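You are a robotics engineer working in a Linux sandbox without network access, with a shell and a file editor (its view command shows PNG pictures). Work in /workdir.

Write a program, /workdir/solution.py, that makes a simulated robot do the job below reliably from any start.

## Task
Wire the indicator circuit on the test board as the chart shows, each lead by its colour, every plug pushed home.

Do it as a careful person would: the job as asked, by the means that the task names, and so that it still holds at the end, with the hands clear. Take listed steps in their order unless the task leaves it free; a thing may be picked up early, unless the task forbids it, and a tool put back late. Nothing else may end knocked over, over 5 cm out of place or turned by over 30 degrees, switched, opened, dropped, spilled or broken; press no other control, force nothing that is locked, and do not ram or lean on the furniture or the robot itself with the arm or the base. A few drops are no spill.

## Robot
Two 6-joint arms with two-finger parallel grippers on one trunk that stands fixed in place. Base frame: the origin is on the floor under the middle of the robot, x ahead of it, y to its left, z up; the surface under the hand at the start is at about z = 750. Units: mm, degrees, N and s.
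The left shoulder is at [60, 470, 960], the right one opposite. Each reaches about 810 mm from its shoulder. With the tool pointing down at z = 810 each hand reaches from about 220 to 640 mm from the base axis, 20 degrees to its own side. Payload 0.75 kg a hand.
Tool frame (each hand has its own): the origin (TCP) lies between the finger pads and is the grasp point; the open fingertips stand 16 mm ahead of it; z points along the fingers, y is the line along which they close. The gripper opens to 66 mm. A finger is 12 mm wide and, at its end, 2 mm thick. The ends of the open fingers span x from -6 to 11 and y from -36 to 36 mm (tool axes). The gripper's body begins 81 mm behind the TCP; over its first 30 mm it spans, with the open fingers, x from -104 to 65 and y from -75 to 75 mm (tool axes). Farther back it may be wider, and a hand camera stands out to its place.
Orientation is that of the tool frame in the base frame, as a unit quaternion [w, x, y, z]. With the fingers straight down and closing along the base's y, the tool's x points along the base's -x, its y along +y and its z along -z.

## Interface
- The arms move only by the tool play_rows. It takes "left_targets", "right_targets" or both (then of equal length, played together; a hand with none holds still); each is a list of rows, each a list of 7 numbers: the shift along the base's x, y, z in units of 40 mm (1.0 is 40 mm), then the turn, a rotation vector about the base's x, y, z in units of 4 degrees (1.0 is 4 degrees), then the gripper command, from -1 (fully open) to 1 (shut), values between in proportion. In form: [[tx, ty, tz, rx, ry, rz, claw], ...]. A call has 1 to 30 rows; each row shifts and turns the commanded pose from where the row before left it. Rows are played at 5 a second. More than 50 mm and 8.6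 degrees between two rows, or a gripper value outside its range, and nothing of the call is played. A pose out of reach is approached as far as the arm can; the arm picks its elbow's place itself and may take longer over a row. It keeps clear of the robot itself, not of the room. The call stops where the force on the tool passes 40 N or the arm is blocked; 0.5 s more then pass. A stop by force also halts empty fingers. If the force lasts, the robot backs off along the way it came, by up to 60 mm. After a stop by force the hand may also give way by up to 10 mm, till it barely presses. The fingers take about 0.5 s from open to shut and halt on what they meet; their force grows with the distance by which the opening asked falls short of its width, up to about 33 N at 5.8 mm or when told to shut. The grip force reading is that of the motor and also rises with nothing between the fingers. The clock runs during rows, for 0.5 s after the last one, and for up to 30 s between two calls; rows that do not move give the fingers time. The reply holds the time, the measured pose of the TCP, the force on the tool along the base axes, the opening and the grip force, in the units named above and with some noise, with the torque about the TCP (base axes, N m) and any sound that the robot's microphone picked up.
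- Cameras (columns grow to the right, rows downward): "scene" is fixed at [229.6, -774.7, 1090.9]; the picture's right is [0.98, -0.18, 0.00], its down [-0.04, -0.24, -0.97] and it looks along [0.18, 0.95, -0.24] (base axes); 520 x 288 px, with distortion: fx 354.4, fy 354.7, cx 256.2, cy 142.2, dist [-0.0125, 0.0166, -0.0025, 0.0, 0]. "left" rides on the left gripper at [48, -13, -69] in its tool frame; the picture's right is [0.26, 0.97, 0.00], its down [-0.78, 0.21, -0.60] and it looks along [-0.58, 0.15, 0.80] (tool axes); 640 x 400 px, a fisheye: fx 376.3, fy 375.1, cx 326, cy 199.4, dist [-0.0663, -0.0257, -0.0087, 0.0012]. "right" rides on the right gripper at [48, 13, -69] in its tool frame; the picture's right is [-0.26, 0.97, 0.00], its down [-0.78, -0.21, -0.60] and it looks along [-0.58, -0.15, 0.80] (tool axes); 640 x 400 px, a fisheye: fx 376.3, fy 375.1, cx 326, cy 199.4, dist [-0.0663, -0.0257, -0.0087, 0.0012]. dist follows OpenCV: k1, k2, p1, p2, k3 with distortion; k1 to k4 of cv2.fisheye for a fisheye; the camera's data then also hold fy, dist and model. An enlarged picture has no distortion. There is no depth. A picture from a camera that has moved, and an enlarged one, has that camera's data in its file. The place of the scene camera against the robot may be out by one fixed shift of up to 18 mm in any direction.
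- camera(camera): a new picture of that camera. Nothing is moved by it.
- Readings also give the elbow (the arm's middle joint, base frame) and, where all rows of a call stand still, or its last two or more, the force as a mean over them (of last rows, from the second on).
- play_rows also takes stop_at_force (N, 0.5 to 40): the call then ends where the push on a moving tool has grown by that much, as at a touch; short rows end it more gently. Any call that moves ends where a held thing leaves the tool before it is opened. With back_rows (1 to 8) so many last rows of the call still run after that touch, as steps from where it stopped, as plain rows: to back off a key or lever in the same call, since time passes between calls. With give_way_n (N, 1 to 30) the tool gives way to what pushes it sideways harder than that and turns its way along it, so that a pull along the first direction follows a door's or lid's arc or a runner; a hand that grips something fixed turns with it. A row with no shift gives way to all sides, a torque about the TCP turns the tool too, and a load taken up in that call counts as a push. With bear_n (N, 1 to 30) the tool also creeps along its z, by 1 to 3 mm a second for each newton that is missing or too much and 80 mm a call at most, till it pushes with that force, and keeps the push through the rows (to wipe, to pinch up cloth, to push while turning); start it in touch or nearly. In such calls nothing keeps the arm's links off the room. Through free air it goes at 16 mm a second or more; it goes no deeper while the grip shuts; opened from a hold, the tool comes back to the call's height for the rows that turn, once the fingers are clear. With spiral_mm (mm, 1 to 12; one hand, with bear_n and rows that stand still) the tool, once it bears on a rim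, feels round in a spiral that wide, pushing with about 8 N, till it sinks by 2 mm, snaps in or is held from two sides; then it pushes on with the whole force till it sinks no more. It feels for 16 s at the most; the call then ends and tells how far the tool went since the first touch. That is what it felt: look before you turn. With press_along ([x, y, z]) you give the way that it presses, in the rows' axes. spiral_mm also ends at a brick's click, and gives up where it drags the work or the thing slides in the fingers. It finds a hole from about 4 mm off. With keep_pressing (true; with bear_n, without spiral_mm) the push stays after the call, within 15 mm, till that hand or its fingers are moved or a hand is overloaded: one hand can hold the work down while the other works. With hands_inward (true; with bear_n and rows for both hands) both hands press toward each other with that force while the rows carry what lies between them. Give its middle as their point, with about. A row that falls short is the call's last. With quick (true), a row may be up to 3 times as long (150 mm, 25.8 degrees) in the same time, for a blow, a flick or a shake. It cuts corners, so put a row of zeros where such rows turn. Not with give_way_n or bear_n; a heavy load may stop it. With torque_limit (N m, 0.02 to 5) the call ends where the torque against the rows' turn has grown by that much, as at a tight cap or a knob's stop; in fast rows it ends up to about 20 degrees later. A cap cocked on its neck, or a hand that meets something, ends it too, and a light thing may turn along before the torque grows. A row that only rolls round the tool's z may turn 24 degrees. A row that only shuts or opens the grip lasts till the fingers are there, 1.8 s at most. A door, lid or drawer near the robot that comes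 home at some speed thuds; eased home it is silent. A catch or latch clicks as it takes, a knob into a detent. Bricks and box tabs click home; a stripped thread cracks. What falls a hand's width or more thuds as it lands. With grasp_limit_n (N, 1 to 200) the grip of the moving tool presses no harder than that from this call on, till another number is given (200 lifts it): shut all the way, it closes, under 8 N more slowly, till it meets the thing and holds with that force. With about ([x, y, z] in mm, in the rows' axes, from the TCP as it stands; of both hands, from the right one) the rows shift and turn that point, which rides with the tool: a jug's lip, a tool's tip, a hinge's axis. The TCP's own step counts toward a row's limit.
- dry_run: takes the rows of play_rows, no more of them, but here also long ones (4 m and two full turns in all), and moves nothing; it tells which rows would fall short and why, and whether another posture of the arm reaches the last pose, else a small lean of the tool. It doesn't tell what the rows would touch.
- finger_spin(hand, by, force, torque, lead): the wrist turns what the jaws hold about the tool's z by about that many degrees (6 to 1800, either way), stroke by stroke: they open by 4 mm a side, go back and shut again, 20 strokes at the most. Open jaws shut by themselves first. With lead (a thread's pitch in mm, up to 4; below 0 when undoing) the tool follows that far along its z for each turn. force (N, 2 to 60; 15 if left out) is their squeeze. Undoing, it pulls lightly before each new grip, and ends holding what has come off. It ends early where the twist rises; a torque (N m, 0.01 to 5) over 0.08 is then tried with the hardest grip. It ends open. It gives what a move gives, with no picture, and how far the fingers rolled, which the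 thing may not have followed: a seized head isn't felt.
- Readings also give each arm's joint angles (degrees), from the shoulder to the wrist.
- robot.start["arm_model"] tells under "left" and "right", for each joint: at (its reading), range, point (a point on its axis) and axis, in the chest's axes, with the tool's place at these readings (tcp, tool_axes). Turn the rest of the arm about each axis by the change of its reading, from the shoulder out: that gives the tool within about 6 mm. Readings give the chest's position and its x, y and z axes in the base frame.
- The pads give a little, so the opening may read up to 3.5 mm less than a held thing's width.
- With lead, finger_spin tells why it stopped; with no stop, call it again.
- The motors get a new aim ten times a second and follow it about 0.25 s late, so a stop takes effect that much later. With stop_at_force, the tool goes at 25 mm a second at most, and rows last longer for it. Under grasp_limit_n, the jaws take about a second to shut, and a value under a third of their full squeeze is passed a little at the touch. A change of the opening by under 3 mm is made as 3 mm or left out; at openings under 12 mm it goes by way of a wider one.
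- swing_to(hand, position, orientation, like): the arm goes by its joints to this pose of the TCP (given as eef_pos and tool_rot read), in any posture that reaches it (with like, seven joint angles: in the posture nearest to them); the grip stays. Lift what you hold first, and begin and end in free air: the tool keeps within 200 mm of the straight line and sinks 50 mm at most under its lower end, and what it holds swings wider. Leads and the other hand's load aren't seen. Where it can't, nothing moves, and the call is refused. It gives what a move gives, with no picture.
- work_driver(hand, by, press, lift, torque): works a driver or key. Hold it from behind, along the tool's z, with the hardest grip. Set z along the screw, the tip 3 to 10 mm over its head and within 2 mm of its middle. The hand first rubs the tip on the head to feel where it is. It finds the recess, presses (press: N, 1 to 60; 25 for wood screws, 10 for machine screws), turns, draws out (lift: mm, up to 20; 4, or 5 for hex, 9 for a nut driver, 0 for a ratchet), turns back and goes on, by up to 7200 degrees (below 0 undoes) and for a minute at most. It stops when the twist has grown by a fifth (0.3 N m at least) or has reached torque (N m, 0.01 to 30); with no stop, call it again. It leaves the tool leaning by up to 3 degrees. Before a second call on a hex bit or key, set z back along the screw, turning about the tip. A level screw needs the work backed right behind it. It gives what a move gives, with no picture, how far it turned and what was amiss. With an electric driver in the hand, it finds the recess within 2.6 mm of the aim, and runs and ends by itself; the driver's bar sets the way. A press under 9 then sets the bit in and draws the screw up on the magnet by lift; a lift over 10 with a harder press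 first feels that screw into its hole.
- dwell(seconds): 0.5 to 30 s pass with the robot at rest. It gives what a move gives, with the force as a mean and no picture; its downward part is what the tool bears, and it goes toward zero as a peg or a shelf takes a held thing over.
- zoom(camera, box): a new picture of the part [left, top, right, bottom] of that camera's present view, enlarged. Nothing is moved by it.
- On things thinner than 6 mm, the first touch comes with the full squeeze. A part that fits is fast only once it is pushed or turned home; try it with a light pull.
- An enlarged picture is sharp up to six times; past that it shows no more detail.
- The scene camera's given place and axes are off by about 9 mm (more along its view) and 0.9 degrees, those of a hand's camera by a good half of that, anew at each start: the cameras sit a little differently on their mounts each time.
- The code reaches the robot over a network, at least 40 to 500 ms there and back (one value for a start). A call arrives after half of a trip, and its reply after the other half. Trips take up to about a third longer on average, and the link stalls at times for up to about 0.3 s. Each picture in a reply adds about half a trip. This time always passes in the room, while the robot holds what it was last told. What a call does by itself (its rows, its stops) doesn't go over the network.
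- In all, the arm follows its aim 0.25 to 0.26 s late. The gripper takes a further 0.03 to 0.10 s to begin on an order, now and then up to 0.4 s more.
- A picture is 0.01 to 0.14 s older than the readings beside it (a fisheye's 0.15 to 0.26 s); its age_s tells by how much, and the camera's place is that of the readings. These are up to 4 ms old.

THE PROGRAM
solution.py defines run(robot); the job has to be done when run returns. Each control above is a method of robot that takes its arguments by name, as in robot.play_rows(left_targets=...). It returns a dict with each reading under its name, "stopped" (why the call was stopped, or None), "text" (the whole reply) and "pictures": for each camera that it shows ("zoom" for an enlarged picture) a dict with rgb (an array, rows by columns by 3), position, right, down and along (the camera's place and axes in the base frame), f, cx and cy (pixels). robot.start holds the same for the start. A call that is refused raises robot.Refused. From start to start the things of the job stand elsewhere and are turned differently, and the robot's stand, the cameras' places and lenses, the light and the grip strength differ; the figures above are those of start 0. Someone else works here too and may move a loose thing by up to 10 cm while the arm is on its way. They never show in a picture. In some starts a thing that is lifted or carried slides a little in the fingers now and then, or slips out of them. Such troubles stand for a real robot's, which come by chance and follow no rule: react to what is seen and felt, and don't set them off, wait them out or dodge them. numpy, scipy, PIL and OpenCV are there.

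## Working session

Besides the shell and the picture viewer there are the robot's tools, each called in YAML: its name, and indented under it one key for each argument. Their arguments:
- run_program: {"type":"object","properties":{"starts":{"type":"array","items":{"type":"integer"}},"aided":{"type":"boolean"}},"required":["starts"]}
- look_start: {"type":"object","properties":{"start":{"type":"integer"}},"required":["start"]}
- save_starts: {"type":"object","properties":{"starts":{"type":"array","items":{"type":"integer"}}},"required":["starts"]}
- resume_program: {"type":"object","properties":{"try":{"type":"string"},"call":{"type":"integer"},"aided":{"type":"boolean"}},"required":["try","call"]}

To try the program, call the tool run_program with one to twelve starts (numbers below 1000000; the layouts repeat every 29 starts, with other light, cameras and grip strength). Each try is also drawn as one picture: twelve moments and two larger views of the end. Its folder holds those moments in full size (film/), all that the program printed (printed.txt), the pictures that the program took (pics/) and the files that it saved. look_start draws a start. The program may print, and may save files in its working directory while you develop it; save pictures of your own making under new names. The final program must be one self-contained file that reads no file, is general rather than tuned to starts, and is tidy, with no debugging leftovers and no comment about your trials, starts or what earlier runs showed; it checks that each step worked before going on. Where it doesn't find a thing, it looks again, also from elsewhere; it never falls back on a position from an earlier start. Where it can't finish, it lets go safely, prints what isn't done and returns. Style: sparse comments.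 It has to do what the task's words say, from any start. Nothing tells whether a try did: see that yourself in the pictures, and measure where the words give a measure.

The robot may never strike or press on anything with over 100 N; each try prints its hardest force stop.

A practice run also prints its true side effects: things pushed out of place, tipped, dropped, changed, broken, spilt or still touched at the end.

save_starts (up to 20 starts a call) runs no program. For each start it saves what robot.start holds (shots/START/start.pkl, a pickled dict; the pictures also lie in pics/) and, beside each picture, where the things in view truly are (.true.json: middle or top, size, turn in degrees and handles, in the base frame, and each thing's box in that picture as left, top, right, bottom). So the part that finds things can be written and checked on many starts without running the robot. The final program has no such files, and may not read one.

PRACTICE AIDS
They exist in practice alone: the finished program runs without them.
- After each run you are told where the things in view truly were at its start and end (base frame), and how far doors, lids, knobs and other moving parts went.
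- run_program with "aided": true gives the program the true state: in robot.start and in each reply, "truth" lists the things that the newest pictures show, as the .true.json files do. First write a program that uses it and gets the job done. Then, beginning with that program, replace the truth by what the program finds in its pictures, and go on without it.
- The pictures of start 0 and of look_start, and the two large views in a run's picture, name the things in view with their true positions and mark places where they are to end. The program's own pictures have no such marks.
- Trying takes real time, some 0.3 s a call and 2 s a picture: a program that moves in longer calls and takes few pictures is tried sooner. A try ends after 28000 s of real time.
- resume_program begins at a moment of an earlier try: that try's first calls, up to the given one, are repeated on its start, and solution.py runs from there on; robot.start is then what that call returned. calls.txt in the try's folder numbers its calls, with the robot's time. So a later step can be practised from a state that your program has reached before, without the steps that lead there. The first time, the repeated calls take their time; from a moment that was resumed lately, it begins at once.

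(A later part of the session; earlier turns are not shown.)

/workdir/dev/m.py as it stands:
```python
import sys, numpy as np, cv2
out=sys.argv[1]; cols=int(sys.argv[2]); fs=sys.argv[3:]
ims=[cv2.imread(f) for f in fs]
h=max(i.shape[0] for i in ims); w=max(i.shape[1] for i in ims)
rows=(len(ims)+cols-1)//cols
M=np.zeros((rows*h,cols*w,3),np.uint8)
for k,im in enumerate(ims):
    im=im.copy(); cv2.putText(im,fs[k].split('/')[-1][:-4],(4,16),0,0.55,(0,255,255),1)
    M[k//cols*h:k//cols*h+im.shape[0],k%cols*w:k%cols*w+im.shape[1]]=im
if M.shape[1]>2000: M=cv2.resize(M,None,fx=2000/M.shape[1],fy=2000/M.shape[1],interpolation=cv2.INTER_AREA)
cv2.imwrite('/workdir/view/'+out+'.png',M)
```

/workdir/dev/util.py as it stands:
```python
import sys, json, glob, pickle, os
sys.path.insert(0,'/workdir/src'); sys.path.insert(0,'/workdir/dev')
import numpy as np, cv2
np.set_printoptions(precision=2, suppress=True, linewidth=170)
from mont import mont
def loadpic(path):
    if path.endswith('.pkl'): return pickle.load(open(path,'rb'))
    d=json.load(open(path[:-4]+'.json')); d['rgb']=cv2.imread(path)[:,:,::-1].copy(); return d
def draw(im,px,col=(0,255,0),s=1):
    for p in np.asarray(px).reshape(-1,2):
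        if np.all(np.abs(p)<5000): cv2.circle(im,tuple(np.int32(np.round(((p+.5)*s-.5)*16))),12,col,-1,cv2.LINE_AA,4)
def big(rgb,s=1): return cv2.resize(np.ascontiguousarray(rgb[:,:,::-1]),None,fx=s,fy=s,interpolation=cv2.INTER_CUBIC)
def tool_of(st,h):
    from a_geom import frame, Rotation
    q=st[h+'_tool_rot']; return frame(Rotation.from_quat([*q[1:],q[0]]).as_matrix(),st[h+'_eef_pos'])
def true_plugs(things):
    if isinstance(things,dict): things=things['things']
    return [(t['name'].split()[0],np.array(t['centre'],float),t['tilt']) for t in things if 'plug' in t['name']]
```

```bash
cd /workdir && python3 -c "
import pickle,numpy as np
L=pickle.load(open('dev/L.pkl','rb'))
h=lambda a: np.degrees(np.arctan2(a[1],a[0]))
for s in L: print(s,round(L[s]['board'][1]),' '.join(c[0]+''.join(f'({p[0]:.0f},{p[1]:.0f},{h(a):.0f})' for p,a in L[s]['plugs'][c]) for c in L[s]['plugs']))
"; cat dev/env.py dev/reach.py; ls runs/008_start0 runs/009_start3; cat dev/e6.py
```

```text
0 -36 r(369,161,88)(354,-197,-92) y(256,130,90)(262,-228,-90) g(336,190,88)(308,-167,-95) b(377,258,100)(440,-95,-80)
1 13 r(377,237,92)(373,-121,-90) y(368,311,78)(290,-39,-102) g(301,154,90)(289,-204,-92) b(416,153,95)(436,-205,-85)
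2 49 r(481,375,77)(400,26,-102) y(266,242,88)(257,-116,-92) g(335,309,90)(336,-49,-90) b(379,275,90)(387,-83,-90)
3 28 r(408,281,88)(392,-71,-95) y(298,294,88)(286,-64,-92) g(359,141,105)(373,-205,-95) b(377,241,100)(434,-108,-83)
4 -33 r(386,172,90)(386,-186,-90) y(288,105,90)(292,-253,-90) g(288,193,98)(329,-162,-85) b(429,106,92)(446,-252,-85)
5 -37 r(453,190,90)(456,-168,-90) y(374,168,77)(287,-178,-105) g(299,160,95)(357,-197,-90) b(469,95,80)(402,-256,-103)
6 -34 r(411,239,88)(384,-109,-110) y(280,116,90)(283,-242,-90) g(332,114,90)(335,-243,-90) b(427,124,88)(384,-227,-100)
7 -51 r(494,240,73)(396,-105,-105) y(282,222,90)(276,-136,-90) g(323,107,100)(382,-246,-80) b(342,218,105)(442,-126,-75)
8 -32 r(472,199,90)(473,-159,-90) y(334,275,80)(271,-77,-100) g(457,125,72)(329,-210,-111) b(387,156,90)(440,-199,-83)
9 -43 r(327,221,100)(390,-131,-80) y(272,182,88)(259,-176,-92) g(319,141,90)(324,-217,-88) b(405,100,85)(366,-255,-98)
10 -26 r(453,272,80)(389,-81,-100) y(285,168,88)(265,-189,-92) g(355,174,88)(340,-183,-92) b(392,279,97)(462,-72,-83)
11 31 r(454,192,90)(450,-165,-92) y(259,230,92)(272,-128,-88) g(314,171,90)(318,-187,-90) b(415,250,90)(420,-108,-88)
12 -31 r(383,200,90)(388,-158,-90) y(266,117,90)(254,-241,-92) g(315,102,88)(293,-255,-95) b(438,150,92)(446,-208,-90)
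13 -26 r(386,198,85)(355,-158,-95) y(298,221,90)(290,-137,-92) g(318,135,85)(282,-221,-95) b(466,244,85)(428,-112,-95)
14 61 r(404,324,88)(397,-34,-92) y(295,295,85)(263,-61,-95) g(331,221,90)(330,-137,-90) b(450,334,92)(455,-24,-90)
15 -11 r(474,124,72)(385,-223,-105) y(273,178,88)(264,-180,-90) g(340,135,88)(325,-223,-92) b(413,180,97)(466,-174,-83)
16 -32 r(360,263,100)(409,-92,-83) y(289,184,90)(283,-174,-90) g(417,187,72)(322,-160,-102) b(446,199,90)(447,-159,-90)
17 -86 r(389,237,90)(386,-121,-90) y(268,136,90)(265,-221,-90) g(427,135,97)(470,-220,-83) b(378,124,92)(391,-234,-88)
18 -64 r(383,107,90)(383,-250,-90) y(280,159,90)(281,-199,-88) g(301,83,92)(307,-275,-90) b(355,181,103)(431,-168,-77)
19 -40 r(355,186,88)(356,-172,-90) y(409,222,72)(290,-112,-108) g(466,90,75)(374,-256,-105) b(473,268,85)(445,-89,-92)
20 -32 r(416,234,88)(403,-120,-95) y(269,101,95)(293,-256,-85) g(307,138,97)(350,-217,-82) b(361,177,108)(460,-164,-72)
21 -37 r(375,228,95)(344,-129,-108) y(276,159,92)(286,-199,-90) g(375,116,88)(351,-230,-103) b(441,182,85)(412,-175,-95)
22 -114 r(512,137,72)(403,-204,-108) y(364,87,78)(281,-261,-105) g(407,160,80)(345,-193,-100) b(470,137,90)(467,-221,-92)
23 -30 r(407,232,90)(399,-125,-92) y(263,270,95)(290,-87,-85) g(346,149,83)(301,-206,-97) b(472,117,83)(430,-238,-95)
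24 -124 r(361,16,90)(363,-342,-90) y(285,49,90)(274,-309,-92) g(366,87,83)(316,-267,-98) b(454,63,92)(475,-295,-88)
25 -41 r(456,129,88)(449,-229,-92) y(264,191,95)(293,-166,-85) g(349,127,92)(360,-231,-90) b(362,226,108)(462,-118,-75)
26 -86 r(360,137,92)(375,-222,-85) y(268,147,95)(290,-210,-85) g(344,68,110)(466,-271,-70) b(405,65,83)(369,-292,-95)
27 52 r(476,251,85)(454,-106,-92) y(262,232,95)(364,-114,-72) g(318,244,95)(310,-113,-80) b(342,318,105)(427,-30,-75)
28 -80 r(443,176,80)(390,-178,-95) y(457,73,77)(360,-269,-105) g(318,128,90)(320,-230,-90) b(387,79,92)(435,-278,-88)
from util import *; from e_kin import *
D=pickle.load(open('dev/D2.pkl','rb')); ims=[]
boxes=[(-45,115,-240,240,-43,-28),(-28.5,28.5,120.5,215.5,-28,0),(40,105,120,216,-28,35),(45,100,30,82,-28,60),(42,100,-110,0,-28,40),(55,90,-185,-150,-28,20)]
def box(im,v,T,b,s):
    for ax in range(3):
        o=[i for i in range(3) if i!=ax]
        for i in (0,1):
            for j in (0,1):
                P=np.zeros((20,3)); P[:,ax]=np.linspace(b[2*ax],b[2*ax+1],20); P[:,o[0]]=b[2*o[0]+i]; P[:,o[1]]=b[2*o[1]+j]
                cv2.polylines(im,[np.int32((v.project(apply(T,P))+.5)*s)],False,(0,255,0),1,cv2.LINE_AA)
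for s,n in ((4,'r05'),(4,'r13'),(3,'l05'),(3,'l12')):
    d=[d for d in D if d['s']==s and n in d['f']][0]; v=View(loadpic(d['f'])); T=frame(d['T'][:3,:3],d['T'][:3,3]*112/105); im=big(v.rgb,1.5)
    for b in boxes: box(im,v,T,b,1.5)
    ims.append(im)
cv2.imwrite('view/a.png',mont(ims,2))
# chart: triangulate the dots
for s in (0,1,3,4,14):
    rays={}
    for d in D:
        if d['s']!=s or int(d['f'][-6:-4]) not in (8,9,10,11): continue
        v=View(loadpic(d['f'])); C=inverse(frame(d['T'][:3,:3],d['T'][:3,3]*112/105)); rgb=balanced(v)
        for c in ('blue','green'):
            dep=cv2.distanceTransform(colour_mask(rgb,c),cv2.DIST_L2,5); dep[:220]=0
            for u,w in np.argwhere((dep>=cv2.dilate(dep,np.ones((21,21))))&(dep>7))[:,::-1]:
                r=C[:3,:3]@v.rays(np.array([u,w],float)); y=(C[:3,3]+r*(210-C[0,3])/r[0])[1]
                rays.setdefault((c,y>(-30 if c=='blue' else 65)),[]).append((C[:3,3],r))
    o=[]
    for k,R in sorted(rays.items()):
        if len(R)>2:
            A=sum(np.eye(3)-np.outer(r,r) for p,r in R); b=sum((np.eye(3)-np.outer(r,r))@p for p,r in R); o.append(f'{k[0]}{int(k[1])} {np.linalg.solve(A,b).round(0)}')
    print(s,*o)
from util import *; from e_kin import *
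def ok(s,T):
    q=joints_for(s,T); return np.all(q>LOWEST+4) and np.all(q<HIGHEST-4) and q[2]>28 and q[4]>12
print('pick, right arm, rows x, cols y from -400 to 300 step 25; digit=max lean/10 feasible incl. hover 70')
for az in (-110,-90,-70,90):
  print('az',az)
  for x in range(260,520,50):
    o=''
    for y in range(-400,301,25):
        f=[l for l in (26,30,34,38,42) if all(ok(1,frame(attitude(az,l,180),[x,y,765+h])) for h in (0,70))]
        o+=' ..' if not f else (' ##' if 38 in f else f' {f[-1]}')
    print(x,o)
print('insert: least |az| feasible, y from -350 to 200 step 25')
for lean in (46,52,60):
    o=''
    for y in range(-350,201,25):
        f=[a for a in sorted(range(-30,71,5),key=abs) if all(ok(1,frame(attitude(a,lean),[523-b,y,815+h])) for b,h in ((0,0),(0,45),(50,50)))]
        o+=f' {y}:{f[0] if f else "-"}'
    print(lean,o)
runs/008_start0:
a0.pkl
a0.png
a1.pkl
a1.png
a2.pkl
a2.png
a3.pkl
a3.png
a4.pkl
a4.png
a5.pkl
a5.png
a6.pkl
a6.png
a7.pkl
a7.png
a8.pkl
a8.png
calls.txt
film
film.png
pics
printed.txt
solution.py

runs/009_start3:
calls.txt
film
film.png
l00.pkl
l00.png
l02.pkl
l02.png
l03.pkl
l03.png
l04.pkl
l04.png
l05.pkl
l05.png
l06.pkl
l06.png
l07.pkl
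l07.png
l08.pkl
l08.png
l09.pkl
l09.png
l10.pkl
l10.png
l11.pkl
l11.png
l12.pkl
l12.png
pics
printed.txt
r00.pkl
r00.png
r03.pkl
r03.png
r04.pkl
r04.png
r05.pkl
r05.png
r07.pkl
r07.png
r08.pkl
r08.png
r09.pkl
r09.png
r10.pkl
r10.png
r11.pkl
r11.png
r12.pkl
r12.png
solution.py
def run(robot):
    x=XR(robot); v=View(robot.start['pictures']['right']); M=inverse(x.R.pose())@v.pose
    c=(v.pose@xfind(v,finger_mask(v,M,66),frame(turn([0,2.5,0]),[520,0,790]))[1])[:3,3]
    for a,o in ((x.R,x.L),(x.L,x.R)):
        s=a.side; o.swing(frame(attitude(0,0),[260,s*330,1050]))
        P=[(-120,-130,950,0,0,0),(-100,-30,1000,0,-15,0),(-60,-120,900,0,-20,0),(-110,-190,1010,-30*0,-15,0),
           (-70,-200,900,-70,38,180),(-70,-120,930,-60,38,180),(-60,-60,900,-60,30,180),(-90,-140,980,-75,30,180),
           (-20,-150,880,0,45,0),(-15,-60,880,15,48,0),(-15,0,880,20,48,0),(-15,-110,870,10,52,0),(-50,-100,900,-20,20,0),(-40,-20,930,30,0,0)]
        for i,(dx,dy,z,az,lean,roll) in enumerate(P):
            y=c[1]+s*dy
            if s<0: y=max(y,-10)
            T=frame(attitude(s*az,lean,roll),[c[0]+dx,y,z]); q=joints_for(s,T)
            if np.any(q<LOWEST+3) or np.any(q>HIGHEST-3) or np.linalg.norm(chain(s,q)[2][:3,3]-T[:3,3])>1 or q[2]<25: print('skip',a.h,i,q); continue
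            a.swing(T,2); a.shot(f'{a.h[0]}{i:02d}')
        a.swing(frame(attitude(0,0),[260,-s*330,1050]))
```

```bash
cd /workdir && ls runs/010_start0 runs/013_start0 | head -40; python3 dev/m.py a 3 runs/008_start0/a1.png runs/008_start0/a2.png runs/008_start0/a3.png runs/008_start0/a5.png runs/014_start0/c05.png runs/014_start0/c05z.png; tail -25 runs/008_start0/solution.py
```

```text
runs/010_start0:
b0.pkl
b0.png
b1.pkl
b1.png
b2.pkl
b2.png
b2z.pkl
b2z.png
b3.pkl
b3.png
calls.txt
film
film.png
pics
printed.txt
solution.py

runs/013_start0:
b2.pkl
b2.png
b3.pkl
b3.png
calls.txt
film
film.png
pics
printed.txt
solution.py
    s=SIDE[h]; w=p-R[:,2]*HAND-np.array([60,-470*s,960.]); d=np.linalg.norm(w)
    if d>UP+FORE: return None
    az=np.degrees(np.arctan2(w[1],w[0])); th=np.degrees(np.arctan2(np.hypot(w[0],w[1]),w[2]))
    a=np.degrees(np.arccos((UP**2+d*d-FORE**2)/(2*UP*d))); b=np.degrees(np.arccos((FORE**2+d*d-UP**2)/(2*FORE*d)))
    q1=th-a-BEND; M=(Rz(az)@Ry(th+b)).T@R
    return np.array([s*az,q1,th+b-q1,s*np.degrees(np.arctan2(M[1,2],M[0,2])),np.degrees(np.arccos(M[2,2])),s*np.degrees(np.arctan2(M[2,1],-M[2,0]))])
def settle(x,h,p,R,n=3):
    for i in range(n):
        pm,Rm=x.pose(h); pc,Rc=x.cmd[h]
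        x.go(h,pc+(p-pm),R@Rm.T@Rc,still=1)
def plugs(r): return [(t['name'][0],t['centre'],t['yaw'],t['tilt']) for t in r['truth'] if 'plug' in t['name']] if isinstance(r['truth'],list) else [(t['name'][0],t['centre'],t['yaw'],t['tilt']) for t in r['truth']['things'] if 'plug' in t['name']]
def run(robot):
    x=X(robot); h='right'; x.grip[h]=0.1; x.grip['left']=-1
    p,R=x.pose(h)
    x.go(h,p+[2,3,0],R,still=1)
    x.go(h,x.cmd[h][0],grip=1,still=4); print(x.last['right_gripper_force'])
    r=x.shot(h,'a0',[220,0,440,220]); print(plugs(r))
    x.go(h,x.cmd[h][0]+[0,0,100],still=1)
    r=x.shot(h,'a1',[220,0,440,220]); print(plugs(r)); x.shot('scene','a2',[170,110,370,288])
    x.go(h,[440,-120,890],ori(0,0,0)@rv([0,0,0]) if 0 else ori(10,52),still=1)
    r=x.shot(h,'a3'); print(plugs(r)); x.shot('scene','a4',[170,80,400,288])
    x.go(h,[500,-72,850],ori(10,52),still=1)
    r=x.shot(h,'a5'); print(plugs(r)); x.shot(h,'a6',[220,0,440,220]); x.shot('scene','a7',[250,130,380,240])
    x.go('left',[470,130,900],ori(-80,5),still=1)
    x.shot('left','a8')
```

View /workdir/view/a.png

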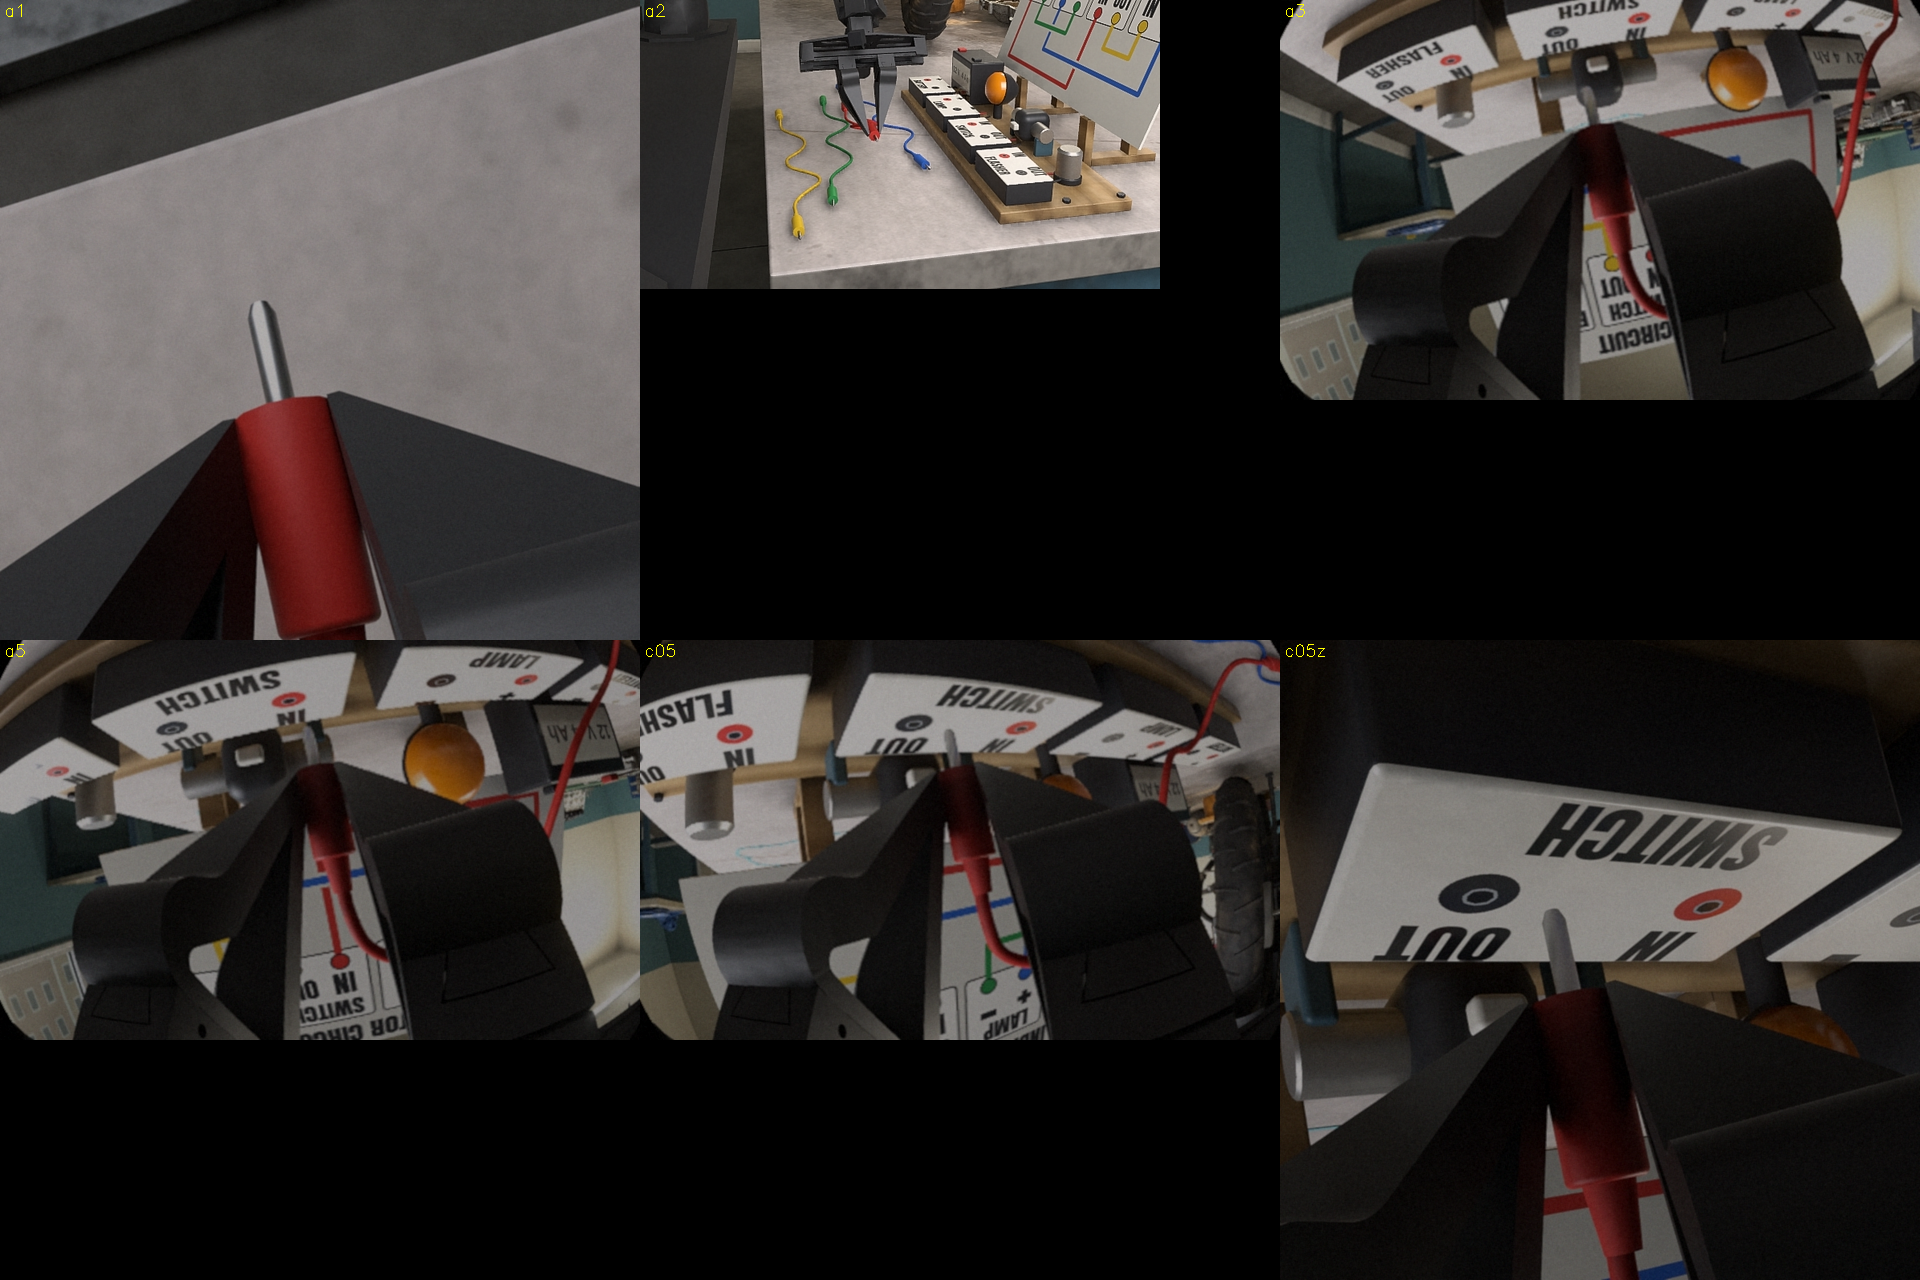

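```bash
cd /workdir && cat start0/pics/000_right.json; python3 - <<'E'
import pickle
d=pickle.load(open('shots/2/start.pkl','rb'))
print({k:v for k,v in d.items() if k.startswith('right')})
print({k:v for k,v in d['pictures']['right'].items() if k!='rgb'})
d=pickle.load(open('runs/014_start0/c05z.pkl','rb'))
print({k:v for k,v in d.items() if k not in('rgb','state','cmd','truth')}); print(d['truth'][:2] if isinstance(d['truth'],list) else d['truth']['things'][:2])
print(d['state'])
E
cat dev/hyst.py; cat dev/e11.py; head -c 1500 runs/013_start0/calls.txt
```

```text
{"position": [318.2, -189.3, 1108.4], "right": [0.2507, 0.9679, -0.0193], "down": [0.7862, -0.1919, 0.5874], "along": [0.5648, -0.1625, -0.809], "f": 376.3, "cx": 326.0, "cy": 199.4, "fy": 375.1, "dist": [-0.0663, -0.0257, -0.0087, 0.0012], "model": "fisheye", "age_s": 0.222}{'right_eef_pos': [346.1, -62.7, 999.1], 'right_tool_rot': [-0.007, -0.004, 1.0, -0.01], 'right_ft_force': [-0.3, 0.0, 0.2], 'right_ft_torque': [0.01, -0.02, -0.03], 'right_gripper_width': 66.1, 'right_gripper_force': 0.1, 'right_joint angles': [54.9, 30.2, 0.0, 58.0, 0.0, 93.2, 54.4], 'right_elbow': [175.9, -304.0, 1188.9]}
{'position': array([ 299.2,  -48.5, 1068.6]), 'right': array([ 0.2488,  0.9683, -0.0234]), 'down': array([ 0.7856, -0.1877,  0.5895]), 'along': array([ 0.5664, -0.165 , -0.8074]), 'f': 376.3, 'cx': 326.0, 'cy': 199.4, 'fy': 375.1, 'dist': array([-0.0663, -0.0257, -0.0087,  0.0012]), 'model': 'fisheye', 'age_s': 0.206}
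{'position': array([ 433.9, -157.5,  849.8]), 'right': array([-0.4451,  0.872 ,  0.2036]), 'down': array([ 0.1742, -0.1387,  0.9749]), 'along': array([ 0.8783,  0.4694, -0.0902]), 'f': 762.8, 'cx': 308.6, 'cy': 501.5, 'age_s': 0.233}
[{'name': 'red lead', 'centre': [488.0, 1.0, 827.0], 'corners': [[416.0, 96.0, 758.0], [506.0, -107.0, 853.0], [508.0, -105.0, 871.0], [416.0, 96.0, 758.0]], 'top_z': 891.0}, {'name': 'red plug', 'centre': [402.0, 114.0, 757.0], 'size': [12.0, 12.0, 50.0], 'yaw': 33.0, 'tilt': 86, 'foot_top_z': [747.0, 767.0]}]
{'stopped': None, 't': 44.1, 'left_eef_pos': [258.9, 329.9, 1049.6], 'left_tool_rot': [-0.002, -0.002, 1.0, -0.001], 'left_ft_force': [-2.4, 1.2, -2.6], 'left_mean force': [-2.4, 0.35, -1.73], 'left_ft_torque': [-0.06, -0.02, 0.08], 'left_gripper_width': 65.9, 'left_gripper_force': 0.1, 'left_joint angles': [35.0, -21.8, 0.0, 114.0, 0.2, 87.9, 35.1], 'left_elbow': [13.9, 502.0, 1261.2], 'right_eef_pos': [508.6, -116.7, 840.6], 'right_tool_rot': [0.394, -0.284, 0.864, 0.136], 'right_ft_force': [7.7, 4.6, -5.3], 'right_mean force': [7.36, 5.42, -5.91], 'right_ft_torque': [0.12, -0.09, -0.05], 'right_gripper_width': 11.0, 'right_gripper_force': 33.1, 'right_joint angles': [38.5, 31.7, 0.0, 103.4, -168.8, 4.4, 170.5], 'right_elbow': [223.0, -339.9, 1183.9], "right joints allow a turn about the tool's z of": [10.0, -350.0], 'chest position': [-0.1, -0.1, 960.0], 'chest axes': [[1.0, 0.0, 0.0], [0.0, 1.0, 0.0], [0.0, 0.0, 1.0]], 'truth': [{'name': 'red lead', 'centre': [488.0, 1.0, 828.0], 'corners': [[416.0, 96.0, 758.0], [506.0, -107.0, 853.0], [508.0, -105.0, 872.0], [416.0, 96.0, 758.0]], 'top_z': 891.0}, {'name': 'red plug', 'centre': [402.0, 114.0, 757.0], 'size': [12.0, 12.0, 50.0], 'yaw': 33.0, 'tilt': 86, 'foot_top_z': [747.0, 767.0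]}, {'name': 'red plug', 'centre': [505.0, -108.0, 830.0], 'size': [12.0, 12.0, 50.0], 'yaw': 46.0, 'tilt': 3, 'foot_top_z': [805.0, 855.0]}, {'name': 'yellow lead', 'centre': [274.0, -49.0, 753.0], 'corners': [[256.0, 107.0, 756.0], [262.0, -205.0, 756.0], [262.0, -205.0, 756.0], [256.0, 107.0, 756.0]], 'top_z': 756.0}, {'name': 'yellow plug', 'centre': [256.0, 130.0, 756.0], 'size': [12.0, 12.0, 50.0], 'yaw': 8.0, 'tilt': 90, 'foot_top_z': [750.0, 762.0]}, {'name': 'yellow plug', 'centre': [262.0, -228.0, 756.0], 'size': [12.0, 12.0, 50.0], 'yaw': -7.0, 'tilt': 90, 'foot_top_z': [750.0, 762.0]}, {'name': 'blue lead', 'centre': [423.0, 84.0, 753.0], 'corners': [[382.0, 235.0, 756.0], [436.0, -72.0, 756.0], [436.0, -72.0, 756.0], [382.0, 235.0, 756.0]], 'top_z': 756.0}, {'name': 'blue plug', 'centre': [377.0, 258.0, 756.0], 'size': [12.0, 12.0, 50.0], 'yaw': 19.0, 'tilt': 90, 'foot_top_z': [750.0, 762.0]}, {'name': 'blue plug', 'centre': [440.0, -95.0, 756.0], 'size': [12.0, 12.0, 50.0], 'yaw': 0.0, 'tilt': 90, 'foot_top_z': [750.0, 763.0]}, {'name': 'green lead', 'centre': [337.0, 10.0, 753.0], 'corners': [[310.0, -144.0, 756.0], [310.0, -144.0, 756.0], [335.0, 167.0, 756.0], [335.0, 167.0, 756.0]], 'top_z': 756.0}, {'name': 'green plug', 'centre': [336.0, 190.0, 756.0], 'size': [12.0, 12.0, 50.0], 'yaw': 5.0, 'tilt': 90, 'foot_top_z': [750.0, 762.0]}, {'name': 'green plug', 'centre': [308.0, -167.0, 756.0], 'size': [12.0, 12.0, 50.0], 'yaw': -12.0, 'tilt': 90, 'foot_top_z': [750.0, 762.0]}]}
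from util import *; from plot import plot
ims=[]
for f in sorted(glob.glob('runs/*/log.pkl'))[-2:]:
    log=pickle.load(open(f,'rb'))
    for h in ('right','left'):
        C=np.array([l[1] for l in log if l[0]==h]); Q=np.array([l[2] for l in log if l[0]==h])
        ims+=[plot([(np.arange(len(C)),C[:,j]-C[0,j]),(np.arange(len(C)),Q[:,j]-C[0,j])],title=f'{h[0]}{j}') for j in range(6)]
cv2.imwrite('view/a.png',mont(ims,6))
def run(robot):
    x=XR(robot); log=[]
    for a in (x.R,x.L):
        T=frame(attitude(a.side*15,50),[470,-a.side*130,930]); a.swing(T,2); q=joints_for(a.side,T); d=np.array([1,1,-1,1,-1,1.])
        for st in [.5]*10+[-.5]*14+[.5]*12+[0]*4+[-.25]*4:
            q=q+st*d; a.play([chain(a.side,q)[2]],1 if st else 10); log.append((a.h,q.copy(),joints_for(a.side,a.pose()),a.q()))
        a.swing(frame(attitude(0,0),[260,-a.side*330,1050]))
    pickle.dump(log,open('log.pkl','wb'))
1 2.4 s play_rows
2 6.2 s play_rows
3 7.9 s play_rows
4 8.9 s play_rows
5 9.9 s play_rows
6 10.0 s camera
7 10.1 s zoom
8 10.2 s zoom
9 12.5 s play_rows
10 12.6 s camera
11 12.7 s zoom
12 12.8 s zoom
13 14.1 s play_rows
14 15.2 s play_rows
15 16.2 s play_rows
16 18.0 s play_rows
17 18.1 s zoom
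18 19.7 s play_rows
19 19.8 s zoom
20 19.9 s zoom
21 24.1 s play_rows
22 24.2 s camera
23 24.3 s zoom
24 25.7 s play_rows
25 25.8 s camera
26 25.9 s zoom
27 26.0 s zoom
28 29.2 s play_rows
29 29.3 s camera
30 29.4 s zoom
31 31.7 s play_rows
32 31.8 s camera
33 31.9 s zoom
34 33.5 s play_rows
35 33.5 s camera
36 33.6 s zoom
37 35.2 s play_rows
38 35.3 s camera
39 35.4 s zoom
40 37.0 s play_rows
41 37.1 s camera
42 37.2 s zoom
43 38.8 s play_rows
44 38.9 s camera
45 39.0 s zoom
46 40.6 s play_rows
47 41.5 s play_rows
48 42.5 s play_rows
49 42.6 s zoom
50 43.6 s play_rows
51 43.7 s zoom
52 44.7 s play_rows
53 44.8 s zoom
54 45.8 s play_rows
55 45.9 s zoom
56 46.9 s play_rows
57 46.9 s zoom
58 48.0 s play_rows
59 48.0 s zoom
60 49.0 s play_rows
61 49.1 s zoom
62 50.1 s play_rows
63 50.2 s zoom
64 51.2 s play_rows
65 51.4 s zoom
66 52.4 s play_rows
67 52.5 s zoom
68 53.5 s play_rows
69 53.5 s zoom
70 54.6 s play_rows
71 54.6 s zoom
72 55.6 s play_rows
73 55.7 s zoom
74 56.7 s play_rows
75 56.8 s zoom
76 57.8 s play_rows
77 57.8 s zoom
78 58.9 s play_rows
79 58.9 s zoom
80 59.1 s zoom
81 59.2 s zoom
```

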